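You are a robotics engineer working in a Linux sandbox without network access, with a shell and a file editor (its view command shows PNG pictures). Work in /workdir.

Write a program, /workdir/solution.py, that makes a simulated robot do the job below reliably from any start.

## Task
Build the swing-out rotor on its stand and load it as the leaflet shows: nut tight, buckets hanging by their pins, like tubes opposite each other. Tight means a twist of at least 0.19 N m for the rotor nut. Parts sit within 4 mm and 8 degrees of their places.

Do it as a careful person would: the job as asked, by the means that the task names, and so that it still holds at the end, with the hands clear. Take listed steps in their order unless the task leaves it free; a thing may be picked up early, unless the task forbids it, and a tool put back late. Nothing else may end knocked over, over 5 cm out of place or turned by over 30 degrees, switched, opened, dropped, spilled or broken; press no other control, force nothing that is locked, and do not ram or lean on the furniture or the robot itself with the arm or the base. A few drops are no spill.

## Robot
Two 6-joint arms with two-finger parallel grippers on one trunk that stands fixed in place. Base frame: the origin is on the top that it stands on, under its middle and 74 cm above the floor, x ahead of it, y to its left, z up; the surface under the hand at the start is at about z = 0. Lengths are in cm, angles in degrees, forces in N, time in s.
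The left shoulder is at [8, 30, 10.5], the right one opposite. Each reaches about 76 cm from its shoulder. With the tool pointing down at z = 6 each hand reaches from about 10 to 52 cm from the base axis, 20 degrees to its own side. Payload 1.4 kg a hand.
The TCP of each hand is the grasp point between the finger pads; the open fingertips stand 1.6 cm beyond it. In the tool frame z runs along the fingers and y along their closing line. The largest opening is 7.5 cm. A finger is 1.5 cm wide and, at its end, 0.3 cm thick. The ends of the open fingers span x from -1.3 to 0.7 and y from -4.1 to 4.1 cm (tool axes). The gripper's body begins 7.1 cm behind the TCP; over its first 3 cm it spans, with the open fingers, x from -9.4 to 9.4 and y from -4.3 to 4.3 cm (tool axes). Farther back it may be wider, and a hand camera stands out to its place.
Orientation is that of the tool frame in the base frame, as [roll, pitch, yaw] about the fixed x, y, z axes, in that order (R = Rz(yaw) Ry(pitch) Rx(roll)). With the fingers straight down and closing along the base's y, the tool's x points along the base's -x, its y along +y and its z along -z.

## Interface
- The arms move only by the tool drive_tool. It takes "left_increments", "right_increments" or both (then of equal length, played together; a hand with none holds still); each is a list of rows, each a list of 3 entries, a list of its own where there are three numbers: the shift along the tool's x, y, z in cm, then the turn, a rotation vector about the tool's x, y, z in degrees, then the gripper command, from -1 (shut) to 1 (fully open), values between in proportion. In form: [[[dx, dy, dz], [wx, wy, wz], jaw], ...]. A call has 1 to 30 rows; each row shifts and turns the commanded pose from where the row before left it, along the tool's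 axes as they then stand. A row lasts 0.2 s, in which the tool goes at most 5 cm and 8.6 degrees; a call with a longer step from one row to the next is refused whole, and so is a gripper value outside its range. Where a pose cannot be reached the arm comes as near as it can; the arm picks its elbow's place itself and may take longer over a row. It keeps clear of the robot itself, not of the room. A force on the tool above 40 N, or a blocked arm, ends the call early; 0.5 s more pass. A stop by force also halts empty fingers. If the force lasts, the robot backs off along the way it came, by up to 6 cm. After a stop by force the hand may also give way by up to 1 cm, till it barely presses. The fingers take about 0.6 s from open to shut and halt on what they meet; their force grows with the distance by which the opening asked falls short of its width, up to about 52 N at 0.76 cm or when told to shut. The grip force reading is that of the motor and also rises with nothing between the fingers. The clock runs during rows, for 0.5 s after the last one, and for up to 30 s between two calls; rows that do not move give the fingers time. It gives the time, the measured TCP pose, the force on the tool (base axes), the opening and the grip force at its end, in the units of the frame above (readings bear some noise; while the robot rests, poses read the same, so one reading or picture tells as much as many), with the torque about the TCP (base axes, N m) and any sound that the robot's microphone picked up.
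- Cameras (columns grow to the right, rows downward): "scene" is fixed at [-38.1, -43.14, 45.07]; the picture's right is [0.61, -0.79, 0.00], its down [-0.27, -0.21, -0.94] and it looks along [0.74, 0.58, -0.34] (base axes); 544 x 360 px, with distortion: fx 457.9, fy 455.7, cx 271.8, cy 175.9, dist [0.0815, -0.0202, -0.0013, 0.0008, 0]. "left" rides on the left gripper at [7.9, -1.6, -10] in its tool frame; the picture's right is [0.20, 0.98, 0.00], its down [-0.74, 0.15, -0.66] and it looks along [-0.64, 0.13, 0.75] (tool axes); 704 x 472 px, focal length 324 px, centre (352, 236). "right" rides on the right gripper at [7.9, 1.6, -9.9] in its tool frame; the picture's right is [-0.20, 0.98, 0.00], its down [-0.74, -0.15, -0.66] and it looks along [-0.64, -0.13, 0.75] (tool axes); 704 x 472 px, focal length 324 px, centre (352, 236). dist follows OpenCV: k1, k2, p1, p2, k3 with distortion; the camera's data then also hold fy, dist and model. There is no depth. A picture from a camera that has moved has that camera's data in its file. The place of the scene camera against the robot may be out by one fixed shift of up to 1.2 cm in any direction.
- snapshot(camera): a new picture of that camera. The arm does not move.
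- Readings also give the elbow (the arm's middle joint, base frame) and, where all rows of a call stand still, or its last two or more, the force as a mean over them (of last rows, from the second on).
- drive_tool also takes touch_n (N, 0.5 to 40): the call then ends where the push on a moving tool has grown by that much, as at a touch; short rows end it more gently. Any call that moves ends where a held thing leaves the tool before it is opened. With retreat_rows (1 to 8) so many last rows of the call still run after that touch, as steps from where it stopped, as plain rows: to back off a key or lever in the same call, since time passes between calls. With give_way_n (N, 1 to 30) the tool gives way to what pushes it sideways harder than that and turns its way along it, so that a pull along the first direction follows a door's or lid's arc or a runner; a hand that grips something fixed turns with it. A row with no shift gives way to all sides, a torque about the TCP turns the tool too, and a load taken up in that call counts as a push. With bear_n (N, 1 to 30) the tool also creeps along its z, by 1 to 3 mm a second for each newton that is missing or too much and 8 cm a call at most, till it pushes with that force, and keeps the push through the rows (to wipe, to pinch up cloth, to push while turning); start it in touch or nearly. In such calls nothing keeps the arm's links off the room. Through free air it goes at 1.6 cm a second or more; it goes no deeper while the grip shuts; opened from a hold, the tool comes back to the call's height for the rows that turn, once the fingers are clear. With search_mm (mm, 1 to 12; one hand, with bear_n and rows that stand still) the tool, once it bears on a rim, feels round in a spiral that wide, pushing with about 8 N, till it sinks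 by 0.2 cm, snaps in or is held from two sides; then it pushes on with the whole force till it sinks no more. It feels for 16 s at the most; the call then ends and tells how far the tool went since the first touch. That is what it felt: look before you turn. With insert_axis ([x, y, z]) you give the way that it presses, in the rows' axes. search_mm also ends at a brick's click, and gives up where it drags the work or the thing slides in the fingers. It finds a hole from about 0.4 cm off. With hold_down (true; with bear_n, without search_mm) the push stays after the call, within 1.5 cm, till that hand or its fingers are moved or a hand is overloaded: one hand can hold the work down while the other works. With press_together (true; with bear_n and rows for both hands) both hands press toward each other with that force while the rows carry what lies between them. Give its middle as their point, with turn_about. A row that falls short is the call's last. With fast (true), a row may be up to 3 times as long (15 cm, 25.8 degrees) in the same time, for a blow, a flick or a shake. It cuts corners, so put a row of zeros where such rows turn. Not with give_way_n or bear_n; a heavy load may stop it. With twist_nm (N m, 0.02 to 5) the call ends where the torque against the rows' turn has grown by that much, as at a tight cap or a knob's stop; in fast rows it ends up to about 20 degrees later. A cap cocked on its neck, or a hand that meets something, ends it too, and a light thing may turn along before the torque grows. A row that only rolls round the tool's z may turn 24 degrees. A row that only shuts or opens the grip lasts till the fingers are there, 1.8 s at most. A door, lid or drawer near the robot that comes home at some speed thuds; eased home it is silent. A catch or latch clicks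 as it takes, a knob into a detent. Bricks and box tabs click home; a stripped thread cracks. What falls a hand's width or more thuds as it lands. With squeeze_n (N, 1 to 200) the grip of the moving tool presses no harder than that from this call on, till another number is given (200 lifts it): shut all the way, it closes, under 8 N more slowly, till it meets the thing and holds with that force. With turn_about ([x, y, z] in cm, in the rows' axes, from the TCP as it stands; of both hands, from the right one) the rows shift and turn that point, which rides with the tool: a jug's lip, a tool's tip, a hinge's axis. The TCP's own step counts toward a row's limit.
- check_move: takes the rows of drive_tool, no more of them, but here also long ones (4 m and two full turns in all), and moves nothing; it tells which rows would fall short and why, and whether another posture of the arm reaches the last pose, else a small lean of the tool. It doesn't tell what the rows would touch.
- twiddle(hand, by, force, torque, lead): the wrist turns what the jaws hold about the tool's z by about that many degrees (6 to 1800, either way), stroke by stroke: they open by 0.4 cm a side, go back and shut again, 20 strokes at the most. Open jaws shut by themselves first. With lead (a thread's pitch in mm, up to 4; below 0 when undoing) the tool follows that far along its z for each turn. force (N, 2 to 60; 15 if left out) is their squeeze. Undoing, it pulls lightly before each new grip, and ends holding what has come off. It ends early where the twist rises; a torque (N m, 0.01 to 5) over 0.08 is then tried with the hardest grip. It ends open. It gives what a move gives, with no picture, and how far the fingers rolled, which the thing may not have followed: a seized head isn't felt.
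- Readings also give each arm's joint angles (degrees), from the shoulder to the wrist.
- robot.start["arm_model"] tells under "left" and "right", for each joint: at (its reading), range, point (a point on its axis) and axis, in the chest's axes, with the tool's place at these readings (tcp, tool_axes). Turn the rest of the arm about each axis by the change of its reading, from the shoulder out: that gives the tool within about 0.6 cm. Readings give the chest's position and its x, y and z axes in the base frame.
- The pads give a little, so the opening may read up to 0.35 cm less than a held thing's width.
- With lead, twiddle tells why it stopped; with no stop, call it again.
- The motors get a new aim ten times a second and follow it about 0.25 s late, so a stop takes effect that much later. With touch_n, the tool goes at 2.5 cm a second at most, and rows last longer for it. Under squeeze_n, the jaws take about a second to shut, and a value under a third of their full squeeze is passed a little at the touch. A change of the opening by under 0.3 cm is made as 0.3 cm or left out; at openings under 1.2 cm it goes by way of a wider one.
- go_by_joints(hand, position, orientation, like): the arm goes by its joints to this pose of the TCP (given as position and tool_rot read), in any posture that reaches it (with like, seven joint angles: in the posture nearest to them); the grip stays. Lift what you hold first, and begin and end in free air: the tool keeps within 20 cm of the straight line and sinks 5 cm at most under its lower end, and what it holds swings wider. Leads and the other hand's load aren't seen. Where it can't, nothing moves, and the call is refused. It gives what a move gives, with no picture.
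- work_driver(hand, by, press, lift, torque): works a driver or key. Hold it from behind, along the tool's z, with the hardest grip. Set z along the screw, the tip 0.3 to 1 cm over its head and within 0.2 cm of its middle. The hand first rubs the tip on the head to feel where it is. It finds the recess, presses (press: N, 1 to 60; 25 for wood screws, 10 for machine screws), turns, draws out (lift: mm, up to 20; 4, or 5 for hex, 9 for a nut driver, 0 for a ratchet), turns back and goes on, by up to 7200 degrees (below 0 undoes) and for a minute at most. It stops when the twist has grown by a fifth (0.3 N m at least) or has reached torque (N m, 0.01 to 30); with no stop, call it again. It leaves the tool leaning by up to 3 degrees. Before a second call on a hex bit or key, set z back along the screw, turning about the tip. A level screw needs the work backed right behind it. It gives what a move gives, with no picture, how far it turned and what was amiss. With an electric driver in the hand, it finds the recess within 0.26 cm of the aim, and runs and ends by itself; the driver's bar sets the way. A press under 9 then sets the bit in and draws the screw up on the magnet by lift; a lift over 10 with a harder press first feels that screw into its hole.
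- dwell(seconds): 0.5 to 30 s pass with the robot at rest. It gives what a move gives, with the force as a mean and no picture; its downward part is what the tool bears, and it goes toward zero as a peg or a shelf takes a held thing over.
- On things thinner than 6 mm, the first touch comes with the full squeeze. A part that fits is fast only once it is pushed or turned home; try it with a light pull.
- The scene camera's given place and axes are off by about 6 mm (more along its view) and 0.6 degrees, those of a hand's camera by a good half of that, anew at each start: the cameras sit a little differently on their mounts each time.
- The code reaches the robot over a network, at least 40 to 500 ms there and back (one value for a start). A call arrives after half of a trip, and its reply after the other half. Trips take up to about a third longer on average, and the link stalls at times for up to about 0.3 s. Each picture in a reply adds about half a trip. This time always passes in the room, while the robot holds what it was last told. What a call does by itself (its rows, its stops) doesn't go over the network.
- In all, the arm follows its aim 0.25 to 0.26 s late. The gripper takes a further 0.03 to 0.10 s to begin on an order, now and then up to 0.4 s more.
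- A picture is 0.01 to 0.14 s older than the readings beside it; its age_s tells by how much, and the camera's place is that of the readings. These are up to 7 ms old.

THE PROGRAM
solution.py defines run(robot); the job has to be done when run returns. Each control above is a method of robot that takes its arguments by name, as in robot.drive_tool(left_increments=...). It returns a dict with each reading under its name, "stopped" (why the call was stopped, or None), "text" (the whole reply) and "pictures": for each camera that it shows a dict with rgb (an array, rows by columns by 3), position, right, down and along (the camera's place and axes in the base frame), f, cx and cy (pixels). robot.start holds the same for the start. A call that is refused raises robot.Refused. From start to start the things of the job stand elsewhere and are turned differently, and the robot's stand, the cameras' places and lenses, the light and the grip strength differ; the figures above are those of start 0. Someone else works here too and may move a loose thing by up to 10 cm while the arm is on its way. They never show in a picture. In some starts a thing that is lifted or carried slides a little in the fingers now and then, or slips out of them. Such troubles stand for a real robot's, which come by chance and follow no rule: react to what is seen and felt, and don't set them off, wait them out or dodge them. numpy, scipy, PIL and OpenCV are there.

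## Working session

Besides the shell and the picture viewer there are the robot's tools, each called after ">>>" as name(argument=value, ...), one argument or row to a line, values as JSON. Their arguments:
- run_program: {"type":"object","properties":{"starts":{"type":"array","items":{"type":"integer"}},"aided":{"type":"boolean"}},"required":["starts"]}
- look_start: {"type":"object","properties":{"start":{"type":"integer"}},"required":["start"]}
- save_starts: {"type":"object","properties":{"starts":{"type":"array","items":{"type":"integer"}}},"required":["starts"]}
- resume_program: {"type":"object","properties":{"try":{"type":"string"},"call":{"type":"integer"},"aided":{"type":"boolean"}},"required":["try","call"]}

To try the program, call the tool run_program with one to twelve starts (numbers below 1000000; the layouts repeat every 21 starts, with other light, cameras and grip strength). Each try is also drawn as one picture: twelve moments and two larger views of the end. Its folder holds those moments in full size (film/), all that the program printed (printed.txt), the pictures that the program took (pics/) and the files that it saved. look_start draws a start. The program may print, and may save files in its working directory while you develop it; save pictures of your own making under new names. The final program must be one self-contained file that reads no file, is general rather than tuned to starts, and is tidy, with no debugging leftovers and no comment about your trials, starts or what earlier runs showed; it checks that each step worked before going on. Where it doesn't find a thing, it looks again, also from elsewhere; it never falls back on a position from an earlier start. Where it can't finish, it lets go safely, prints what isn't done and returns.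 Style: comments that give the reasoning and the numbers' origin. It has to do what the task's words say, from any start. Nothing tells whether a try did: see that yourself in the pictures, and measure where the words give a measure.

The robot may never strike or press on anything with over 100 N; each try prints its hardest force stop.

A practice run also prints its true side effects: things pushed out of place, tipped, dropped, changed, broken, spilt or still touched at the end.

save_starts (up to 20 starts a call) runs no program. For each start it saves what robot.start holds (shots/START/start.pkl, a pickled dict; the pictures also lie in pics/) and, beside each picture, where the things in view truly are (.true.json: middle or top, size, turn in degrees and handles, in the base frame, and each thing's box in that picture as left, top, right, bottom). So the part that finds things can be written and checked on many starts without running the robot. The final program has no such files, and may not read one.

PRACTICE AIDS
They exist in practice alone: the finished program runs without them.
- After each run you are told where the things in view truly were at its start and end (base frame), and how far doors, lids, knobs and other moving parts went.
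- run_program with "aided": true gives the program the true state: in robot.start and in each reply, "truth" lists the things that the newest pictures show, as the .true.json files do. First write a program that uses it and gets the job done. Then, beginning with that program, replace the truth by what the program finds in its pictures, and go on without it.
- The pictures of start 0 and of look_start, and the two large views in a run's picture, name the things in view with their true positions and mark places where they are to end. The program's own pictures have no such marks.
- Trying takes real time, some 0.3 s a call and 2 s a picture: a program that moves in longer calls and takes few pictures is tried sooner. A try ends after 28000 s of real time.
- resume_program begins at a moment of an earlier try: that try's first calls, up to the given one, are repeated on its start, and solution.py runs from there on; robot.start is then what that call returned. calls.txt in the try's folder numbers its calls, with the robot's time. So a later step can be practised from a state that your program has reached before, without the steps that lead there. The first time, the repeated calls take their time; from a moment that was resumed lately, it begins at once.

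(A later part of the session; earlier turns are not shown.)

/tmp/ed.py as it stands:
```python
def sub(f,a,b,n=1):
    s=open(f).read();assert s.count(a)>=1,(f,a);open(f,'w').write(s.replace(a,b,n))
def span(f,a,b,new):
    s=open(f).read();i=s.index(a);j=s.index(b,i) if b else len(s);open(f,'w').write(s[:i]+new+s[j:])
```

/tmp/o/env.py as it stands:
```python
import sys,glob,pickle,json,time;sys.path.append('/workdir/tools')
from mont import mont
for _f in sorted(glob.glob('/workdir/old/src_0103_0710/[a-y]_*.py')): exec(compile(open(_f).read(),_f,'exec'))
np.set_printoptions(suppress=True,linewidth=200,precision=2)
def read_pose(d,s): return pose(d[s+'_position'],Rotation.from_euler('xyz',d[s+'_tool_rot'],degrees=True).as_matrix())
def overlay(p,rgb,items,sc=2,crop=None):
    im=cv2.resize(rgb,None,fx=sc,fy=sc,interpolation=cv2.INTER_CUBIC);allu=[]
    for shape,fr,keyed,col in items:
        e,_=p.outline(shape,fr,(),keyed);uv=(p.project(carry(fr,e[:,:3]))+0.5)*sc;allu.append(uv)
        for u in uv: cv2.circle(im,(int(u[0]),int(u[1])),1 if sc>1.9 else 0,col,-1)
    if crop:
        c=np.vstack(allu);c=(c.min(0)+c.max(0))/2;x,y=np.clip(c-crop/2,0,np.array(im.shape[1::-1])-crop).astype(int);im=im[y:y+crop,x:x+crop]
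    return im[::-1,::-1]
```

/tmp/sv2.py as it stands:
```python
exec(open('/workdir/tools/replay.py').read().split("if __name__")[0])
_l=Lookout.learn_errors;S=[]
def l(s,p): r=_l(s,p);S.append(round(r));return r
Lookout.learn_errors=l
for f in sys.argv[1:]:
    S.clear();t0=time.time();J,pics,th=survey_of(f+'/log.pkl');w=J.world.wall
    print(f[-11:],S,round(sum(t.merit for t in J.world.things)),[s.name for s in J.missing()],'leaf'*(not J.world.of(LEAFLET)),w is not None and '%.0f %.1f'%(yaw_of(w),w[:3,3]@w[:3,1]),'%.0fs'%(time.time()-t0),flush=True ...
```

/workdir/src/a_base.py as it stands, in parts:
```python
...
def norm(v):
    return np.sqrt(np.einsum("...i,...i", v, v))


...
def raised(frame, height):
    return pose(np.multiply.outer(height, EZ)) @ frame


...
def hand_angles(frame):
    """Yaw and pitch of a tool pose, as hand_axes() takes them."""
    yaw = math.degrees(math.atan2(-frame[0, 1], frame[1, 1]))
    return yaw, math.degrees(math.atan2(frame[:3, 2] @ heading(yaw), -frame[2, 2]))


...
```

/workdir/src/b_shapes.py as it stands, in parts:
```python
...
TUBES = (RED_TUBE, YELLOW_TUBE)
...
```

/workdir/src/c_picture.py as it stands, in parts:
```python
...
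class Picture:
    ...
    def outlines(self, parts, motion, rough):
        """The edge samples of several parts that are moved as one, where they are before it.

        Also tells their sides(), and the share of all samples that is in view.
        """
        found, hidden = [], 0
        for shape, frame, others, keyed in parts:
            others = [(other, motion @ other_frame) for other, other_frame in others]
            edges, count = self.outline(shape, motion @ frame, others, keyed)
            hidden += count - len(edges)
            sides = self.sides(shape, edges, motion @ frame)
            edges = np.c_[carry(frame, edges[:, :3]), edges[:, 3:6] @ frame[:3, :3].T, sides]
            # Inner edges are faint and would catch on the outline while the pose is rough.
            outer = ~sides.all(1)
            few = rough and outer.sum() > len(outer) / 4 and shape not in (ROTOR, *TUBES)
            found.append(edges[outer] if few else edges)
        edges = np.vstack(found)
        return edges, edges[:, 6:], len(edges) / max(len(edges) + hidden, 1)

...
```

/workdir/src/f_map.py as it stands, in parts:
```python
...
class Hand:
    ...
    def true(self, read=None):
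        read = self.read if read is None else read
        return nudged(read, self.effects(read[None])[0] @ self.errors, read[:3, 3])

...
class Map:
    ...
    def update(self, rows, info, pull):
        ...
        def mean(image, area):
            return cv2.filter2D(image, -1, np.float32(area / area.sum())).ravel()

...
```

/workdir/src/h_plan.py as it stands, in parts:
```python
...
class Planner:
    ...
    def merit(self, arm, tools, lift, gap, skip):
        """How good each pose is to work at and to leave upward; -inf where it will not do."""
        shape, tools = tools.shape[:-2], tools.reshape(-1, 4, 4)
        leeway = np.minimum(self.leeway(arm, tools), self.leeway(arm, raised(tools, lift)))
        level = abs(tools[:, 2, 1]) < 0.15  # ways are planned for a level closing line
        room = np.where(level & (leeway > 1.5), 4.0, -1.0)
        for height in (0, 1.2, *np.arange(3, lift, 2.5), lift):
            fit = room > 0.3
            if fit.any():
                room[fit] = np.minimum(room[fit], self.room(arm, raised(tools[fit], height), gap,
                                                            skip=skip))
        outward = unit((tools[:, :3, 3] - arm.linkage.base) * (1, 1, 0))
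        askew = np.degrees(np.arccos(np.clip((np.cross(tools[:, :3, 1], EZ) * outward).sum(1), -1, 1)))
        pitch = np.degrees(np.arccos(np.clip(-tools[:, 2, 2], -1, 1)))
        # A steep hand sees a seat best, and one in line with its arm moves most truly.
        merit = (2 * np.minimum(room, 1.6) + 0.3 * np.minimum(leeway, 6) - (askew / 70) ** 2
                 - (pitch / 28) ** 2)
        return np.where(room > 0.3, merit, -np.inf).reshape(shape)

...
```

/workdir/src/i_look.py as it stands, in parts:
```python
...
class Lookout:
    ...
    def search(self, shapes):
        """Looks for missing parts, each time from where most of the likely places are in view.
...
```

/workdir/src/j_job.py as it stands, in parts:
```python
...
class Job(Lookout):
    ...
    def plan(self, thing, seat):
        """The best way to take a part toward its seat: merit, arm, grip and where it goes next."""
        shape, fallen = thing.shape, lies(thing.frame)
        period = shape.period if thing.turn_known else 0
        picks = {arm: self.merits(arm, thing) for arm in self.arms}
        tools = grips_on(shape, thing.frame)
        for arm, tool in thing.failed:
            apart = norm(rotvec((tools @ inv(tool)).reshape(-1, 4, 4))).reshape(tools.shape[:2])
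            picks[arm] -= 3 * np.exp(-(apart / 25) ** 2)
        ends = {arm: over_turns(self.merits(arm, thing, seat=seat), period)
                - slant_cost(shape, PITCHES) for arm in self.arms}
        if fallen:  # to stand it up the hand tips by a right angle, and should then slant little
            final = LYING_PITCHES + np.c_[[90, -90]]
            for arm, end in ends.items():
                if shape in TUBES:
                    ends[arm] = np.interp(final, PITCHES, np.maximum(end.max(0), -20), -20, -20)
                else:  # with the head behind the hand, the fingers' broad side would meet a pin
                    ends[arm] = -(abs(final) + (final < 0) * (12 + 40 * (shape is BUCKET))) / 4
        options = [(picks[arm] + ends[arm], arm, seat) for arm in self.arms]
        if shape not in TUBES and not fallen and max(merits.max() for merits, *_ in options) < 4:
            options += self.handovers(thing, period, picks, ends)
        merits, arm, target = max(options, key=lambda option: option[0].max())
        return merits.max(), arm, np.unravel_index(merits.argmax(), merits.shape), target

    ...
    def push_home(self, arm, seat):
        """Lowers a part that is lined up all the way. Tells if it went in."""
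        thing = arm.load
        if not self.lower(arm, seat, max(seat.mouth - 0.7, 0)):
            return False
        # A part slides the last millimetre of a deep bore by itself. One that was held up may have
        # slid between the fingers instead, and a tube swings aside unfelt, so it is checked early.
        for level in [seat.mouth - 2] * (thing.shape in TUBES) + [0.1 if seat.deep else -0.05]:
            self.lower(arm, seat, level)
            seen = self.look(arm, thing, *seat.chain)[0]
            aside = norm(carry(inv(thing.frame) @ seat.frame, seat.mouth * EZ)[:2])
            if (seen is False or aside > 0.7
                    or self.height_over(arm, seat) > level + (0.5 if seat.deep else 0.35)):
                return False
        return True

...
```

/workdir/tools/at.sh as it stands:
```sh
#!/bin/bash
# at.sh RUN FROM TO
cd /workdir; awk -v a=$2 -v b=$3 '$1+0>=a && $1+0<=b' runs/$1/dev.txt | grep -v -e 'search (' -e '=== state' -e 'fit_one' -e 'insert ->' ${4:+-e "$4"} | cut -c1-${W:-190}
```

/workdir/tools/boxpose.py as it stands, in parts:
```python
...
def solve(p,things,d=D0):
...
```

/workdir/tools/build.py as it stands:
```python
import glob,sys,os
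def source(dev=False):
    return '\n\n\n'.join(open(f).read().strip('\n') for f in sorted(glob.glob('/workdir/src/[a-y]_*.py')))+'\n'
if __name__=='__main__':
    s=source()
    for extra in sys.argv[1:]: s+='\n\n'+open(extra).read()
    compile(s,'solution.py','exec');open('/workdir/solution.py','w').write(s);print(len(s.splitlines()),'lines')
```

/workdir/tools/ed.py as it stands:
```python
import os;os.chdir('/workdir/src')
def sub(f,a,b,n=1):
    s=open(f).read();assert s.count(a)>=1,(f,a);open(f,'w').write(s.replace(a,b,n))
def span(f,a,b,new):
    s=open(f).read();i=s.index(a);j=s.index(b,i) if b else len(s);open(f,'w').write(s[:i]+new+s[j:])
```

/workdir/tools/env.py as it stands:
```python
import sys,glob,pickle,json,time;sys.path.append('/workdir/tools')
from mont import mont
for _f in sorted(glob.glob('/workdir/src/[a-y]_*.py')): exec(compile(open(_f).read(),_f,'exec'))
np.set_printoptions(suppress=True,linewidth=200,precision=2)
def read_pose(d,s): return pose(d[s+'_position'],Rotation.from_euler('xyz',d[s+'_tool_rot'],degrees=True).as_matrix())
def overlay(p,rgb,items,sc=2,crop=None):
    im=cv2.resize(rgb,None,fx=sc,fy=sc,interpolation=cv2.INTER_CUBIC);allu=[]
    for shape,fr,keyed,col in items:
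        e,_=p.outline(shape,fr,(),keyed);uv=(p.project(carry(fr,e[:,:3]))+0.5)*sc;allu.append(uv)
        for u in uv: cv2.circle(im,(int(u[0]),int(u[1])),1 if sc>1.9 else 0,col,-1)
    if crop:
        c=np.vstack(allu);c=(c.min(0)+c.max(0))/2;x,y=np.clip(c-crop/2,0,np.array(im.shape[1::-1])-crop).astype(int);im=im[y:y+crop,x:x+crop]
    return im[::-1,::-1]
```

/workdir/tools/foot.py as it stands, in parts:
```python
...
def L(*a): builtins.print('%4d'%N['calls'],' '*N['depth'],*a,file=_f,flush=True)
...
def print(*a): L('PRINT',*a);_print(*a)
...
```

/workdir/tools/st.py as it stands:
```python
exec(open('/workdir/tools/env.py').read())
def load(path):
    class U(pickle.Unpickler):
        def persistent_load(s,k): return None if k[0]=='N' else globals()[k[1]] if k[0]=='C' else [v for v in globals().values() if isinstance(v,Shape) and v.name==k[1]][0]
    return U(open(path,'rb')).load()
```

```bash
cd /workdir && python3 - <<'E'
exec(open('/workdir/tools/ed.py').read())
sub('c_picture.py','''        found, hidden = [], 0
''','''        found, whole = [], 0
''')
sub('c_picture.py','''            hidden += count - len(edges)
''','''            whole += count * (0.65 if shape in TUBES else 1)  # a tube is mostly seen in a hole
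''')
sub('c_picture.py','len(edges) / max(len(edges) + hidden, 1)','len(edges) / max(whole, 1)')
E
python3 tools/build.py tools/foot.py
(python3 /tmp/sv2.py runs/031_start5[5-9] runs/031_start60 runs/026_start[1-3] > /tmp/o0 & python3 /tmp/sv2.py  runs/030_start* runs/026_start[4-6] > /tmp/o1; wait); cat /tmp/o0 /tmp/o1; W=150 tools/at.sh 031_start57 722 800 arrive
```

```text
2501 lines
031_start55 [46, 44, 46, 46] 102 ['washer']  -89 80.0 36s
031_start56 [44, 45, 41, 45] 121 []  -90 80.0 37s
031_start57 [42, 45, 42, 45] 106 []  -90 79.9 36s
031_start58 [43, 46, 41, 46] 95 ['collar']  -91 79.4 36s
031_start59 [29, 29, 30, 29] 96 []  -89 80.9 29s
031_start60 [48, 49, 47, 49] 109 []  -90 80.2 36s
/026_start1 [51, 51, 50, 51] 112 ['sleeve']  -91 80.4 33s
/026_start2 [30, 36, 35, 36] 103 []  -91 70.0 34s
/026_start3 [52, 49, 24, 51] 112 []  -90 74.8 31s
030_start49 [52, 50, 52, 52] 113 []  -90 75.3 36s
030_start50 [40, 14, 43, 42] 101 []  -136 58.8 32s
030_start51 [39, 37, 41, 41] 121 []  -90 80.0 34s
030_start52 [34, 48, 45, 48] 109 []  -90 80.0 32s
030_start53 [34, 38, 35, 38] 105 []  -135 64.8 31s
030_start54 [41, 44, 42, 44] 108 []  -91 75.3 35s
/026_start4 [46, 49, 41, 49] 108 []  -90 80.2 32s
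/026_start5 [45, 44, 47, 47] 110 []  -90 79.9 33s
/026_start6 [34, 13, 37, 37] 102 []  -90 80.1 33s
 722    look#174 r T??TT red q0.91 s0.52 x8
 722   sight ->  rel [ 0.05 -0.16  8.72] tilt 2.4 twist 0.0 F [-3.0, -3.5, -3.1]
 724    look#175 r T??TT red q0.88 s0.52 x2
 724   sight ->  rel [0.05 0.01 8.35] tilt 0.2 twist -0.0 F [2.8, 3.1, 2.8]
 725    before wiggle h 7.97 aim-read 0.21 [3.1, 4.0, 2.3]
 726    before wiggle h 8.11 aim-read 0.09 [-2.2, -4.2, -2.4]
 727    before wiggle h 8.14 aim-read 0.04 [-1.0, -2.0, -3.7]
 728   lower -> False rel [-0.   -0.12  8.48] tilt 1.9 twist -0.0 F [-2.6, -3.9, -3.0]
 730    look#176 r T??TT red q0.86 s0.55 x55 | *red q0.94 s0.56 x1
 730   sight ->  rel [0.25 0.01 8.82] tilt 5.5 twist -0.0 F [-2.5, -3.7, -3.6]
 731   STOP out of reach [-0.08, 0.04, 0.0] [2.0, 3.5, 1.9] gap 2.13 ["right hand out of reach, approached as far as the arm can: row 3 (row 3: the ar
 731  insert R seat(sleeve [36.5 10.5  4.2]) !! the right arm was stopped: out of reach
 731  PRINT the right arm was stopped: out of reach
 733  recover ->  
 735     look#177 r T red q0.86 s0.60 x12 | *red q0.90 s0.61 x1
 735    sight ->  rel [-0.08  0.49  8.63] tilt 2.5 twist -0.0 F [3.1, 1.1, 2.1]
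 735   bring -> seat(table [ 43.8 -15.6   0.6]) posture [21. 40. 21. -4. 38.]
 738    look#178 r T red q0.69 s0.67 x7 | *red q0.89 s0.64 x1
 738   sight ->  rel [ 0.11 -0.04  6.97] tilt 1.1 twist -0.0 F [2.9, 1.2, 1.9]
 740    look#179 r T red q0.75 s0.66 x3 | *red q0.90 s0.64 x0
 740   sight ->  rel [ 0.09 -0.05  6.74] tilt 0.2 twist 0.0 F [2.3, 1.0, 0.9]
 741    before wiggle h 6.67 aim-read -0.61 [1.9, 1.1, 3.9]
 742    before wiggle h 6.67 aim-read -0.58 [-0.2, 1.1, 1.5]
 743    before wiggle h 6.68 aim-read -0.59 [-1.8, -1.2, 0.6]
 744   lower -> False rel [0.69 0.06 6.74] tilt 3.0 twist -0.0 F [-2.0, -0.4, -0.1]
 746    look#180 r T red q0.76 s0.62 x45 | *red q0.93 s0.55 x4
 746   sight ->  rel [-0.13  0.05  6.77] tilt 3.2 twist 0.0 F [-1.9, -0.9, -1.0]
 748    look#181 r T red q0.80 s0.58 x23 | *red q0.95 s0.54 x1
 748   sight ->  rel [-0.01 -0.07  6.82] tilt 0.3 twist -0.0 F [1.6, 0.7, 0.8]
 749    before wiggle h 6.73 aim-read -0.72 [4.7, 1.1, 3.7]
 750    before wiggle h 6.70 aim-read -0.66 [-1.3, 0.2, 1.2]
 751    before wiggle h 6.70 aim-read -0.66 [-1.4, -1.5, 1.2]
 752   lower -> False rel [0.58 0.14 6.75] tilt 2.8 twist 0.0 F [-1.7, -1.3, -0.3]
 754    look#182 r T red q0.74 s0.52 x35 | *red q0.96 s0.47 x3
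 754   sight ->  rel [-0.36 -0.13  6.71] tilt 6.3 twist -0.0 F [-2.6, -1.2, -0.8]
 757    look#183 r T red q0.91 s0.45 x25 | *red q0.90 s0.46 x0
 757   sight ->  rel [-0.17  0.22  7.08] tilt 0.9 twist 0.0 F [0.4, 0.8, 1.9]
 761    look#184 r T red q0.91 s0.45 x0 | *yel q0.96 s0.64 x0
 761   sight ->  rel [-0.05 -0.02  6.76] tilt 0.2 twist -0.0 F [1.4, 0.8, 1.7]
 762    before wiggle h 6.56 aim-read -0.71 [2.5, 1.0, 3.9]
 763    before wiggle h 6.58 aim-read -0.71 [-0.2, 0.7, 0.6]
 764    before wiggle h 6.58 aim-read -0.70 [-1.9, -0.4, -0.1]
 765   lower -> False rel [0.58 0.2  6.63] tilt 2.7 twist -0.0 F [-0.6, -1.4, -0.7]
 767    look#185 r T red q0.99 s0.43 x25 | *red q0.99 s0.43 x1
 767   sight ->  rel [0.22 0.08 6.72] tilt 2.2 twist 0.0 F [-4.0, -0.7, -2.2]
 767  insert R seat(table [ 43.8 -15.6   0.6]) !! the red tube does not go into its place
 767  PRINT the red tube does not go into its place
 769  recover ->  
 771     look#186 r T red q0.96 s0.38 x9
 771    sight ->  rel [0.04 0.27 1.97] tilt 87.2 twist 0.0 F [-1.6, -3.3, -0.5]
 771   bring -> seat(table [ 34.5 -15.4   0.7]) posture [ 47.  35.   3.  69. -37.]
 774    look#187 r T red q0.98 s0.42 x1
 774   sight ->  rel [-0.06 -0.16  1.31] tilt 88.6 twist 0.0 F [-0.6, 0.2, 3.0]
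 778   look#188 r T red q0.76 s0.82 x49 | *red q0.92 s0.83 x13
 778  let_go R seat(table [ 34.5 -15.4   0.7]) ->  
 778  plan red tube[ 34.5 -15.4   0.9] seat(sleeve [36.5 10.5  4.2]) -> (-0.26,R,(0,3),seat(sleeve [36.5 10.5  4.2])) 
 780   look#189 r T red q0.84 s0.76 x13
 784   look#190 r T red q0.81 s0.70 x4
 786   look#191 r T red q0.78 s0.70 x2 | *red q0.90 s0.71 x5
 788  pick R red tube[ 34.3 -15.7   5.3] (0,3) -> True gap 2.13 posture [ 47.  34.   6.  69. -25.]
 790     look#192 r TT?TT red q0.87 s0.35 x19 | *red q0.93 s0.33 x3 | sle q0.86 s0.25 x3
 790    sight ->  rel [ -7.56 -10.57   5.91] tilt 1.0 twist -0.0 F [2.0, 0.4, 1.5]
 792     look#193 r T???T red q0.90 s0.33 x1
 792    sight ->  rel [ 0.38 -0.25  8.45] tilt 1.3 twist -0.0 F [2.7, 2.3, 1.6]
 792   bring -> seat(sleeve [36.5 10.5  4.2]) posture [52. 51. 24.  0. 63.]
 795    look#194 r T???T red q0.89 s0.34 x77 | *red q0.93 s0.33 x0
 795   sight ->  rel [-0.07  0.19  8.14] tilt 1.4 twist 0.0 F [1.4, 0.8, 1.5]
 797    look#195 r T???T red q0.92 s0.33 x0
 797   sight ->  rel [0.01 0.05 8.04] tilt 0.6 twist 0.0 F [0.9, 2.2, 1.5]
 798   lower -> True rel [0.03 0.03 7.29] tilt 0.6 twist 0.0 F [2.3, 2.3, 1.6]
 799   lower -> True rel [-0.01 -0.01  5.91] tilt 0.8 twist -0.0 F [2.6, 2.8, 0.8]
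 800   look#196 r T???T red q0.92 s0.34 x0
```

```bash
cd /workdir && W=330 tools/at.sh 031_start57 703 731 'look#' | grep -v wiggle; cat src/e_kin.py; W=170 tools/at.sh 031_start58 640 700
```

```text
 705   arrive z12.5 [ 0.1 -0.9 -3.4] [ 0.5 -0.2  0.2] rot 0.2
 708  pick R red tube[ 43.8 -16.7   8.1] (34,9) -> True gap 2.13 posture [19. 39. 20.  3. 42.]
 710    sight ->  rel [-4.92 -5.62  6.3 ] tilt 2.3 twist 0.0 F [-2.7, -3.1, -3.3]
 712    sight ->  rel [-0.35  0.04  9.65] tilt 0.5 twist -0.0 F [-1.3, -0.9, -0.1]
 712   bring -> seat(sleeve [36.5 10.5  4.2]) posture [53. 51. 25. -7. 43.] 2.1s
 715   arrive z12.6 [-5.  -4.8  4.5] [4.4 4.7 7.2] [0.1 0.5 0.2] rot 0.2
 716   sight ->  rel [ 0.08 -0.06  8.36] tilt 0.1 twist 0.0 F [3.0, 3.7, 1.9]
 720   lower -> False rel [ 0.08 -0.15  8.44] tilt 1.8 twist -0.0 F [-2.8, -3.2, -2.9]
 722   sight ->  rel [ 0.05 -0.16  8.72] tilt 2.4 twist 0.0 F [-3.0, -3.5, -3.1]
 723   arrive z12.6 [-0.3  0.5 -0.2] rot 0.3
 724   sight ->  rel [0.05 0.01 8.35] tilt 0.2 twist -0.0 F [2.8, 3.1, 2.8]
 728   lower -> False rel [-0.   -0.12  8.48] tilt 1.9 twist -0.0 F [-2.6, -3.9, -3.0]
 730   sight ->  rel [0.25 0.01 8.82] tilt 5.5 twist -0.0 F [-2.5, -3.7, -3.6]
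 731   STOP out of reach [-0.08, 0.04, 0.0] [2.0, 3.5, 1.9] gap 2.13 ["right hand out of reach, approached as far as the arm can: row 3 (row 3: the arm can't take that pose from this posture; short by 0.9 cm and 4.0 degrees)"]
 731   arrive z12.6 
 731  insert R seat(sleeve [36.5 10.5  4.2]) !! the right arm was stopped: out of reach
 731  PRINT the right arm was stopped: out of reach
class Linkage:
    """An arm's geometry, from the robot's own arm model."""

    def __init__(self, start, side):
        model = start["arm_model"][side]
        real = [0, 1, 3, 4, 5, 6]  # the third of the seven joints is a dummy
        point = np.array(model["point"])[real] + start["chest position"]
        axis = np.array(model["axis"])[real]
        reach = np.linalg.lstsq(np.c_[axis[4], -axis[5]], point[5] - point[4], rcond=None)[0][0]
        wrist = point[4] + reach * axis[4]  # where the last two axes meet
        tcp = np.array(model["tcp"]) + start["chest position"]
        tool_axes = np.array(model["tool_axes"])
        self.base = np.r_[point[0, :2], point[1, 2]]
        self.shoulder_out = norm(point[1] - self.base)
        self.upper, self.fore, self.neck = norm(np.diff([*point[1:4], wrist], axis=0))
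        self.wrist_in_tool = tool_axes @ (wrist - tcp)
        self.zero, self.sign = np.zeros(6), np.ones(6)
        angles, _, axes = self.solve(pose(tcp, tool_axes.T)[None])
        self.sign = np.sign((axes[0] * axis).sum(1))
        self.zero = np.array(model["at"])[real] - self.sign * angles[0]
        self.range = np.array(model["range"])[real]

    def solve(self, tools):
        """For each tool pose, elbow up: joint angles, a point on each joint's axis, the axes."""
        along = tools[:, :3, 2]
        wrist = carry(tools, [self.wrist_in_tool])[:, 0]
        swing = np.degrees(np.arctan2(*(wrist - self.base).T[1::-1]))
        out, side = heading(swing), heading(swing + 90)
        lean = (along * side).sum(1)
        neck = unit(along - lean[:, None] * side)
        shoulder, knuckle = self.base + self.shoulder_out * out, wrist - self.neck * neck
        span = norm(knuckle - shoulder)

        def from_vertical(v):
            return np.arctan2((v * out).sum(1), v[:, 2]) % (2 * math.pi)

        def corner(a, b, opposite):
            return np.arccos(np.clip((a * a + b * b - opposite * opposite) / (2 * a * b), -1, 1))

        lift = from_vertical(knuckle - shoulder) - corner(self.upper, span, self.fore)
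        bend = math.pi - corner(self.upper, self.fore, span)
        elbow = shoulder + self.upper * (np.sin(lift)[:, None] * out + np.cos(lift)[:, None] * EZ)
        cross = np.cross(neck, side)
        roll = np.arctan2((np.cross(-cross, tools[:, :3, 0]) * along).sum(1),
                          -(cross * tools[:, :3, 0]).sum(1))
        angles = np.degrees([np.radians(swing), lift, bend, from_vertical(neck) - lift - bend,
                             np.arcsin(np.clip(lean, -1, 1)), roll]).T
        points = np.stack([self.base + 0 * out, shoulder, elbow, knuckle, wrist, wrist], 1)
        axes = np.stack([EZ + 0 * out, side, side, side, cross, along], 1)
        return self.zero + self.sign * wrap(angles), points, axes

    def leeway(self, tools):
        """Degrees left to the nearest joint limit or to a straight elbow, and the joints' places."""
        angles, points, _ = self.solve(tools)
        left = np.minimum(angles - self.range[:, 0], self.range[:, 1] - angles).min(1)
        bend = self.sign[2] * (angles[:, 2] - self.zero[2])
        # Near a straight elbow 4 degrees of bend give as little room as 1 does elsewhere.
        return np.minimum(left, (bend - 12) / 4), points


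 642   arrive z11.1 [-0.5 -1.4 -0.5] [-0.7  0.9  1.4] [-0.4  0.8 -0.7] [ 0.1  0.2 -0.6] rot 0.2
 643    look#151 r TTTT sle q0.79 s0.79 x1 | buc q0.77 s0.31 x9
 643   sight ->  rel [ 0.   -0.07  7.55] tilt 0.3 twist -0.0 F [3.0, 4.9, 2.8]
 646   arrive z11.1 [-0.2 -1.   1.1] [-0.5  0.5  0.7] [-0.  -0.3 -0.1] rot 0.1
 647    look#152 r TTTT sle q0.79 s0.79 x0 | buc q0.82 s0.31 x5
 647   sight ->  rel [-0.01 -0.02  7.48] tilt 0.1 twist -0.0 F [2.9, 6.2, 4.2]
 648    before wiggle h 6.92 aim-read 0.75 [0.7, 3.1, 2.2]
 650    before wiggle h 7.07 aim-read 0.24 [-1.0, -2.8, -1.2]
 651    before wiggle h 7.54 aim-read -0.23 [-2.7, -5.1, -2.3]
 652   lower -> False rel [-0.3  -0.01  7.41] tilt 1.9 twist -0.0 F [-1.9, -4.9, -2.8]
 654    look#153 r T?TT *rot q0.92 s0.30 x17 | sle q0.86 s0.80 x3 | *nut q0.76 s1.00 x12
 654   sight ->  rel [-0.45  0.19  7.8 ] tilt 1.9 twist -0.0 F [-2.6, -3.8, -3.8]
 658   arrive z11.0 [ 3.  -1.5 -0.3] [-1.3  2.   0.2] [ 1.3 -2.5 -1.9] [-0.9  0.9  1.1] rot 0.3
 659    look#154 r TTTT sle q0.80 s0.79 x2 | buc q0.85 s0.35 x8
 659   sight ->  rel [ 0.11 -0.22  7.3 ] tilt 0.1 twist 0.0 F [3.1, 5.0, 2.0]
 662   arrive z11.0 [-0.5 -0.6 -1.4] [0.2 0.6 2. ] [-0.2 -0.3  0.1] rot 0.2
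 663    look#155 r TTTT sle q0.82 s0.79 x0 | buc q0.75 s0.32 x2 | *was q0.76 s0.45 x19
 663   sight ->  rel [-0.    0.03  7.45] tilt 0.2 twist 0.0 F [2.5, 4.2, 2.7]
 664    before wiggle h 6.98 aim-read 0.72 [2.2, 4.8, 2.3]
 666    before wiggle h 7.26 aim-read 0.08 [1.3, 2.2, 1.4]
 667    before wiggle h 7.19 aim-read 0.16 [-2.0, -3.2, -2.8]
 668   lower -> False rel [-0.04 -0.03  7.44] tilt 1.8 twist -0.0 F [1.2, 2.3, 1.3]
 670    look#156 r T?TT sle q0.81 s0.79 x14
 670   sight ->  rel [-0.   -0.08  7.71] tilt 1.0 twist 0.0 F [-1.8, -4.9, -2.9]
 671   arrive z11.0 [-0.6  0.2 -0. ] rot 0.0
 672    look#157 r TTTT sle q0.79 s0.79 x3 | buc q0.75 s0.30 x4
 672   sight ->  rel [ 0.04 -0.07  7.43] tilt 0.4 twist 0.0 F [2.8, 5.2, 3.1]
 676   arrive z11.0 [ 0.5  0.6 -0.5] [-0.3 -0.2 -3.9] [0.2 0.7 1.9] [0.  0.  3.2] rot 0.4
 677    look#158 r TTTT sle q0.79 s0.79 x1 | buc q0.82 s0.34 x4
 677   sight ->  rel [ 0.02 -0.    7.12] tilt 0.4 twist 0.0 F [4.0, 6.4, 3.1]
 678    before wiggle h 7.02 aim-read 0.71 [2.5, 4.2, 3.5]
 679    before wiggle h 7.19 aim-read 0.55 [0.2, -0.3, -0.1]
 680    before wiggle h 7.10 aim-read 0.64 [-2.2, -5.2, -4.8]
 681   lower -> False rel [-0.12 -0.09  7.72] tilt 1.4 twist -0.0 F [-1.7, -3.2, -3.0]
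 683    look#159 r T?TT sle q0.84 s0.79 x6
 683   sight ->  rel [-0.1  -0.04  8.2 ] tilt 1.4 twist -0.0 F [-1.9, -4.1, -3.6]
 683  insert R seat(bucket [31.1 16.3  3.6]) !! the sleeve does not go into its place
 683  PRINT the sleeve does not go into its place
 685  recover ->  
 687     look#160 r T?TT *rot q0.89 s0.34 x17 | sle q0.79 s0.79 x1
 687    sight ->  rel [-1.54 -2.6   8.85] tilt 0.5 twist 0.0 F [2.6, 4.0, 3.0]
 689     look#161 r T?TT sle q0.84 s0.80 x1
 689    sight ->  rel [-0.21 -0.17 10.65] tilt 3.0 twist -0.0 F [-0.4, -0.9, -0.4]
 691     look#162 r T?TT sle q0.84 s0.79 x1
 691    sight ->  rel [-0.04 -0.33  9.83] tilt 1.7 twist 0.0 F [0.3, -0.9, -1.1]
 691   bring -> seat(bucket [31.1 16.2  3.6]) posture [61. 52. 22. -5. 40.]
 695   arrive z11.0 [ 1.7  0.3 -1.5] [ 0.7 -0.8 -1.7] [0.2 0.2 2.1] [ 0.4  0.7 -2.5] rot 0.2
 696    look#163 r T?TT *rot q0.90 s0.30 x17 | sle q0.81 s0.79 x1 | *nut q0.78 s1.00 x7
 696   sight ->  rel [-0.25  0.07  7.63] tilt 0.3 twist -0.0 F [1.4, 3.5, 2.3]
 700   arrive z11.1 [-1.9  0.3  2.4] [-0.1  1.1  0.2] [ 0.4 -0.7 -0.3] [0.3 0.  0.6] rot 0.2
```

```bash
cd /workdir && cat > tools/inserts.py <<'E'
# per insertion: part, arm, elbow bend at the mouth, pitch, wiggles, failed lowers, calls
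exec(open('/workdir/tools/st.py').read())
import re
rows=[]
for run in [r for g in sys.argv[1:] for r in sorted(glob.glob('runs/%s*'%g))]:
    lines=open(run+'/dev.txt').read().split('\n');cur=None
    for i,l in enumerate(lines):
        m=re.search(r'look#(\d+)',l)
        if m: n=int(m[1])
        if ' bring -> ' in l and 'table' not in l: cur=dict(w=0,f=0,l=0,c=int(l.split()[0]),b=None)
        elif cur and ('wiggle' in l or ' lower ' in l):
            if cur['b'] is None:
                w,a,wanted,ls=load(run+'/before%03d.pkl'%n);an=a.linkage.solve(a.read[None])[0][0];L=a.linkage
                cur.update(b=L.sign[2]*(an[2]-L.zero[2]),s=a.side[0],p=hand_angles(a.true())[1],name=a.load.shape.name[:3],lee=np.minimum(an-L.range[:,0],L.range[:,1]-an).min())
            cur['w']+='wiggle' in l;cur['f']+='lower -> False' in l;cur['l']+='lower -> True' in l
        elif cur and ' insert ' in l and cur['b'] is not None:
            rows.append((cur['b'],'%s %s %s b%.0f p%.0f w%d f%d n%d'%(run.split('start')[1],cur['name'],cur['s'],cur['b'],cur['p'],cur['w'],cur['f'],int(l.split()[0])-cur['c']),cur['w'],cur['f'],int(l.split()[0])-cur['c'],cur['name']));cur=None
rows.sort()
print(' | '.join(r[1] for r in rows if r[0]<48 or r[3]))
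for lo,hi in ((0,30),(30,40),(40,50),(50,70),(70,100),(100,180)):
    k=[r[2:5] for r in rows if lo<=r[0]<hi and r[5] not in('red','yel')]
    if k: print(lo,hi,len(k),np.mean(k,0).round(2))
E
python3 tools/inserts.py 030 031
```

```text
54 sle r b30 p37 w3 f1 n41 | 58 sle r b31 p37 w9 f3 n48 | 54 sle r b32 p36 w9 f3 n48 | 57 red r b34 p43 w6 f2 n19 | 58 sle r b37 p38 w9 f2 n59 | 55 sle r b38 p31 w0 f0 n17 | 52 sle r b39 p31 w1 f0 n18 | 55 red r b40 p36 w0 f0 n13 | 52 red r b41 p22 w3 f0 n13 | 58 yel l b44 p30 w0 f0 n15 | 53 sle l b44 p19 w1 f0 n27 | 53 red l b44 p25 w7 f1 n23 | 55 yel l b44 p29 w0 f0 n13 | 53 yel l b45 p28 w0 f0 n13 | 54 col r b46 p30 w1 f0 n15 | 50 yel l b46 p30 w0 f0 n11 | 57 sle l b46 p25 w0 f0 n22 | 54 red r b46 p38 w8 f1 n22 | 52 red r b46 p22 w9 f3 n28 | 50 red l b47 p31 w0 f0 n11 | 55 sle l b47 p20 w0 f0 n19 | 51 sle l b48 p24 w3 f1 n21 | 50 red l b55 p21 w9 f2 n32 | 53 red l b61 p26 w8 f1 n19 | 58 red r b62 p50 w10 f1 n74 | 51 rot l b66 p12 w3 f1 n15 | 52 rot l b66 p12 w3 f1 n15 | 56 sle l b75 p12 w3 f1 n30 | 52 red r b78 p42 w10 f3 n35 | 52 red r b85 p48 w10 f3 n28 | 54 rot l b89 p6 w11 f3 n57 | 58 sle l b92 p40 w5 f1 n35 | 55 red l b93 p50 w3 f1 n19 | 56 rot l b94 p-0 w5 f1 n20
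0 30 1 [ 3.  1. 41.]
30 40 5 [ 5.6  1.6 38. ]
40 50 6 [ 0.83  0.17 19.83]
50 70 48 [ 0.4   0.04 14.96]
70 100 54 [ 0.8   0.11 16.26]
100 180 8 [ 0.25  0.   15.  ]
```

```bash
cd /workdir && python3 - <<'E'
exec(open('/workdir/tools/ed.py').read())
sub('e_kin.py','''        # Near a straight elbow 4 degrees of bend give as little room as 1 does elsewhere.
        return np.minimum(left, (bend - 12) / 4), points''','''        # Near a straight elbow 5 degrees of bend give as little room as 1 does elsewhere.
        return np.minimum(left, (bend - 10) / 5), points''')
sub('h_plan.py','''        # A steep hand sees a seat best, and one in line with its arm moves most truly.
        merit = (2 * np.minimum(room, 1.6) + 0.3 * np.minimum(leeway, 6) - (askew / 70) ** 2
                 - (pitch / 28) ** 2)''','''        # A steep hand sees a seat best. One in line with a well bent arm moves most truly.
        merit = (2 * np.minimum(room, 1.6) - (pitch / 28) ** 2 - (askew / 70) ** 2
                 - np.maximum(6 - leeway, 0) ** 2 / 2)''')
sub('j_job.py','for merits, *_ in options) < 4:','for merits, *_ in options) < 0.4:')
sub('j_job.py','''            if (seen is False or aside > 0.7
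''','''            if (seen is False or aside > 1.3
''')
E
cat tools/sim.py | head -70; cat tools/simall.sh
```

```text
# kinematic dry run of the whole job on a saved layout
exec(open('/workdir/tools/env.py').read())
things=lambda s:json.load(open('/workdir/tools/lay.json'))[str(s)]
NAME={'rotor stand':STAND,'swing bucket':BUCKET,'tube sleeve':SLEEVE,'thick washer':WASHER,'rotor nut':NUT,'collar':COLLAR,'rotor':ROTOR,'red tube':RED_TUBE,'yellow tube':YELLOW_TUBE,'leaflet':LEAFLET}
V='-v' in sys.argv
class R:
    class Refused(Exception): pass
def play(self,aims,openings=None,**o):
    self.parked=False;self.aim=self.read=aims[-1]
    self.gap=self.opening if self.opening>0 else getattr(self,'w',0.0);self.reply={self.side+'_contact_force':[0,0,0],self.side+'_ft_torque':[0,0,0],'stopped':None}
Arm.play=play;Arm.reaches=lambda *a:True
Arm.arrive=lambda self,goal,*a,**k:self.play([goal])
class Dry(Job):
    def look(self,arm,*w): return [True]*len(w)
    def search(self,*a): return True
    def pick(self,arm,thing,grip,*a):
        arm.w=GRIPS[thing.shape].width-0.1;self.pk=(thing.place.round().astype(int)[:2].tolist(),self.planner.posture(arm,grips_on(thing.shape,thing.frame)[grip]).round().astype(int)[[1,3,4]].tolist(),self.merits(arm,thing)[grip]);return Job.pick(self,arm,thing,grip,*a)
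    def tighten(self):
        nut=self.world.of(NUT)[0];a,y,p,sw=self.stroke_for(nut);self.out.append('T%s%d/%d'%(a.side[0],PITCHES[p],sw));nut.local=pose(NUT_LEVEL*EZ);self.tight=True
    def let_go(self,arm,seat):
        t=arm.load;po=self.planner.posture(arm,arm.true()).round().astype(int)
        if V: print(' ',t.shape.name,arm.side[0],'from %s %s m%.1f'%self.pk,'->',seat.frame[:3,3].round(),po[[1,3,4]])
        self.out.append('%s%s%d%s'%(t.shape.name[0],arm.side[0].upper(),round(self.pk[1][2]),'' if seat.parent else '*'))
        Job.let_go(self,arm,seat);arm.w=0
def make(s):
    r=R();r.start=pickle.load(open('/workdir/shots/%d/start.pkl'%s,'rb'));J=Dry(r);J.world=J.planner.world=Map(J.arms);J.out=[]
    for x in things(s):
        if x['name'] in NAME:
            sh=NAME[x['name']];t=J.world.add(sh,upright((*x['centre'][:2],TUBE_FOOT*(sh in TUBES)),x['yaw']),spread(.01,.1));t.turn_known=True
        if x['name']=='tube holder': J.world.add(RACK,upright((*x['centre'][:2],0),x['yaw']),spread(0,0))
    if not J.world.of(RACK): J.place_rack()
    J.world.table=np.ones((len(TABLE_X),len(TABLE_Y)),np.float32);J.world.table[TABLE_X<-2]=-1
    d=pickle.load(open('/workdir/tools/tab/tab%d.pkl'%s,'rb'));k=list(d);J.world.table=d[k[0]];J.world.find_wall()
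    for a in J.arms: a.aim=a.read=J.planner.tools_at(a,[mirrored(a,PARKED)])[0];a.gap=a.opening=0.;a.parked=True
    J.lack=[sh.name[:3] for sh in J.missing()]+['leaf']*(not J.world.of(LEAFLET));return J
if __name__=='__main__':
  for s in [int(a) for a in sys.argv[1:] if a[0]!='-']:
    J=make(s);t0=time.time()
    try:
        if hasattr(Job,'clear_ahead'): J.clear_ahead()
        J.work()
    except (Trouble,Stuck) as e: J.out.append('FAIL %s'%e)
    print(s,J.world.of(STAND)[0].place[:2].round(),J.lack,' '.join(J.out),'%.0fs'%(time.time()-t0),flush=True)
cd /workdir;(timeout 560 python3 tools/sim.py 0 1 2 3 4 5 6 7 8 9 > /tmp/a.txt 2>&1 & timeout 560 python3 tools/sim.py 10 11 12 13 14 15 16 17 18 19 > /tmp/b.txt 2>&1; wait); cat /tmp/a.txt /tmp/b.txt | uniq | cut -c1-220
```

```bash
cd /workdir && python3 - <<'E'
exec(open('/workdir/tools/ed.py').read())
sub('../tools/sim.py',"""'' if seat.parent else '*'))""","""'' if seat.parent else '*'))
        L=arm.linkage;b=L.sign[2]*(L.solve(raised(arm.true(),seat.mouth)[None])[0][0,2]-L.zero[2])
        if b<45: self.out[-1]+='(b%d)'%b""")
E
bash tools/simall.sh
```

```text
0 [35. 19.] [] cL6 rL6 wL36 nL6 Tl12/140 bL18 bL12 bL12 bL12 sL18 sL18 sL18 sR0* sL18 yL42 rR48 rL54 yL48 4s
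1 [28.  6.] [] cL6 rL6 wR18 nR18 Tl12/130 bL18 bL12 bL12 bL12 sL18 sR18 sL24 sR24(b44) yR30(b37) rR30 rR42(b43) yR30(b39) 4s
2 [33. 16.] [] cL6 rL6 wL12 nL6 Tl6/110 bL18 bL12 bL12 bL12 sL18 sL18 sL18 sR42 yL30 rL30 rL42 yL30 4s
3 [31. 18.] [] cL36 rL6 wL6 nL6 Tl6/130 bL12 bL12 bL12 bL18 sL18 sL18 sL18 sL18 yL30 rR42(b42) rL54 yL42 4s
4 [33.  8.] [] cR24 rL12 wL6 nL24 Tl12/120 bL18 bL18 bL12 bL30 sL24 sR24 sL36 sR24(b40) yL42 rR30(b43) rR48 yR30(b34) 4s
5 [33. 14.] [] cL6 rL6 wR36 nL24 Tl12/130 bL12 bL12 bL12 bL24 sL18 sL18 sL24 sL42 yR42 rR54(b41) rR42 yR54(b42) 4s
6 [33. 18.] [] cL6 rL6 wL6 nL6 Tl6/120 bL12 bL12 bL12 bL24 sL18 sL18 sR36(b43) sR36* sL18 yL30 rL48 rR42(b40) yL42 5s
7 [33. 14.] [] cL6 rL6 wL24 nL12 Tl12/130 bL18 bL12 bL12 bL12 sL18 sL18 sL18 sL18 yL36 rR36(b40) rL54 yL42 4s
8 [39. 22.] [] cL12 rL12 wL42 nL36 Tl12/120 bL18 bL36 bL42 bL54* bL12 sL24 sL18 sL18 sL18 yL30 rL30 rL30 yL24 4s
9 [40. 18.] [] cL12 rL12 wL12 nL12 Tl12/110 bL18 bL18 bL18 bL12 sL24 sL24 sR0* sL18 sR42(b38) yL30(b43) rL30 rL36 yL30 4s
10 [30.  2.] [] cR12 rL12 wL12 nR12 Tl12/110 bL24 bL18 bL18 bL18 sR24 sR18 sR30(b40) sR24 yR30 rR24 rR42 yR30 4s
11 [38. 15.] [] cL6 rL12 wL6 nL12 Tl12/110 bL36 bL36 bL60* bL18 bL60* bL12 sL24 sL36 sL18 sL24 yL36 rL36 rL36 yL36 4s
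12 [27. 16.] [] cR30 rL6 wL0 nL6 Tl6/130 bL12 bL12 bL12 bL12 sL18 sL18 sL18 sR42 yL36 rR36 rL60 yL42 4s
13 [37. 11.] [] cL12 rL12 wL30 nL12 Tl12/100 bL18 bL18 bL12 bL24 sL24 sL24 sR0* sL18 sR36 yL30(b44) rR42 rL54 yR42 4s
14 [28. 28.] [] cL12 rL6 wL0 nL12 Tl6/110 bL12 bL12 bL18 bL36 sL18 sL18 sL18 sR12* sL24 yL24 rL30 rL42 yL30 4s
15 [40. 15.] [] cL12 rL12 wL12 nL12 Tl12/90 bL24 bL18 bL18 bL18 sL24(b40) sL24 sL18 sL18 yL36 rL48 rR48 yL42 4s
16 [37. 15.] [] cL6 rL12 wL6 nL6 Tl12/120 bL18 bL18 bL18 bL30 sL24 sL24 sL36 sR42 yL30 rL48 rL54 yL42 4s
17 [34. 14.] [] cL6 rL6 wL18 nL6 Tl12/130 bL12 bL18 bL12 bL12 sL18 sL24 sL30 sR36 yL30 rL30 rL36 yL24 4s
18 [30. 21.] [] cL6 rL6 wL0 nL12 Tl6/130 bL12 bL12 bL18 bL24 sL18 sL18 sL18 sL18 yL30 rL48 rL54 yL36 3s
19 [30. 16.] [] cL6 rL6 wL6 nL6 Tl6/130 bL12 bL12 bL18 bL12 sL18 sL18 sR30(b43) sR12* sL18 yL24 rL36 rR36(b40) yL30 4s
```

```bash
cd /workdir && grep -n -B3 -A3 'look#165 ' runs/031_start56/dev.txt | cut -c1-220; grep 'look#.* [+-][a-z]' runs/031_start56/dev.txt | cut -c1-250; grep 'look#18 ' runs/031_start59/dev.txt | cut -c1-220; grep -m1 'stand\[' runs/031_start59/dev.txt | cut -c1-600; head -1 runs/031_start56/dev.txt | cut -c1-700;  head -1 runs/031_start59/dev.txt | cut -c1-700
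```

```text
439- 700  pick L sleeve[42.4 21.2  2. ] (1,4) -> True gap 3.46 posture [-14.  37.  11.  -1.  11.]
440- 702     look#164 l TTTT sle q0.68 s0.76 x18 | *sle q0.71 s0.75 x2 | buc q0.81 s0.57 x16 | red q0.41 s0.69 x11
441- 702    sight ->  rel [-0.42  0.26  8.46] tilt 4.2 twist 0.0 F [2.5, -0.8, 3.5]
442: 704     look#165 l TTTT sle q0.69 s0.76 x2 | buc q0.81 s0.73 x9 -red tube[39.3 -2.8  0. ] +red tube[40.7 -4.   0.6]
443- 704    sight ->  rel [-0.16 -0.04  8.03] tilt 0.9 twist 0.0 F [2.3, -0.1, 1.8]
444- 704   bring -> seat(bucket [24.5 23.3  3.6]) posture [-20.  19.  20.   7.  13.] 3.0s
445- 707   arrive z11.1 [ 2.  -1.3  5. ] [0.3 0.8 0.6] [-0.1  0.1 -0.4] rot 0.1
 498   look#105 l   +bucket[39.6 61.2  1.8]
 704     look#165 l TTTT sle q0.69 s0.76 x2 | buc q0.81 s0.73 x9 -red tube[39.3 -2.8  0. ] +red tube[40.7 -4.   0.6]
  40   look#18 r   +sleeve[ 34.5 -19.2   1.5]
  45  survey ->   48.0s
  34  survey ->   42.7s
```

```bash
cd /workdir && sed -n 2p runs/031_start56/dev.txt | cut -c1-800;  sed -n 2p runs/031_start59/dev.txt | cut -c1-800; python3 - <<'E'
import pickle,glob,numpy as np
np.set_printoptions(suppress=True,precision=1)
last=None
for f in sorted(glob.glob('/workdir/runs/031_start56/look*.pkl'))[:155]:
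    d=pickle.load(open(f,'rb'));r=[t[1] for t in d['things'] if t[0]=='red tube'];r=min(r,key=lambda T:np.linalg.norm(T[:2,3]-(40,-3.5)))
    if last is None or np.linalg.norm(last-r[:3,3])>0.35: print(f[-7:-4],r[:3,3],r[:3,3]+11.3*r[:3,2]);last=r[:3,3]
E
python3 tools/show.py 031_start59 18 -s 1.3
```

```text
  45  leaflet[60.6 19.2 -0. ]/6y-88 stand[28.  28.8  0. ]/6y61 sleeve[42.8 21.3  0. ]/8 sleeve[27.2  5.5  0. ]/8 sleeve[18.8 14.1  0. ]/6 bucket[51.1 66.2 -0. ]/6 rotor[21.3 48.   0.1]/8y2 red tube[40.5 -3.9  0.7]/7 yellow tube[40.6  0.4  0.7]/8 collar[33.3 11.1 -0. ]/8 nut[28.7 -2.9 -0. ]/8 washer[13.1 -4.9 -0. ]/5 yellow tube[40.6  4.9  0.7]/7 bucket[11.8 61.6 -0. ]/6 bucket[35.6 62.5 -0. ]/6 bucket[43.2 42.4  0. ]/7 red tube[40.5 -8.3  0.6]/6 sleeve[ 47.4 -17.8  -0. ]/4 rack[40.6 -1.7  0. ]/0 []
  34  leaflet[53.5  4.5  0. ]/-3y-4 bucket[41.2 53.3 -0. ]/3 bucket[46.3 28.7 -0. ]/3 rotor[27.2 41.6  0. ]/6y-0 collar[22.9 27.9 -0. ]/6 sleeve[ 34.5 -19.2   0. ]/5 sleeve[16.5  6.4  0. ]/5 red tube[36.8 -6.6  0.7]/8 nut[12.4 -0.7 -0. ]/5 sleeve[ 20.8 -19.2   0. ]/5 bucket[15.1 58.9 -0. ]/4 bucket[32.5 63.1 -0. ]/3 red tube[ 37.6 -10.8   0.7]/6 washer[ 27.4 -17.    0. ]/4 ['stand', 'sleeve', 'yellow tube']
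021 [40.5 -3.9  0.7] [40.4 -4.  12. ]
153 [39.8 -3.4  0.4] [39.5 -3.3 11.7]
154 [39.3 -2.8  0. ] [38.9 -2.7 11.3]
165 [40.7 -4.   0.6] [40.5 -4.1 11.9]
```

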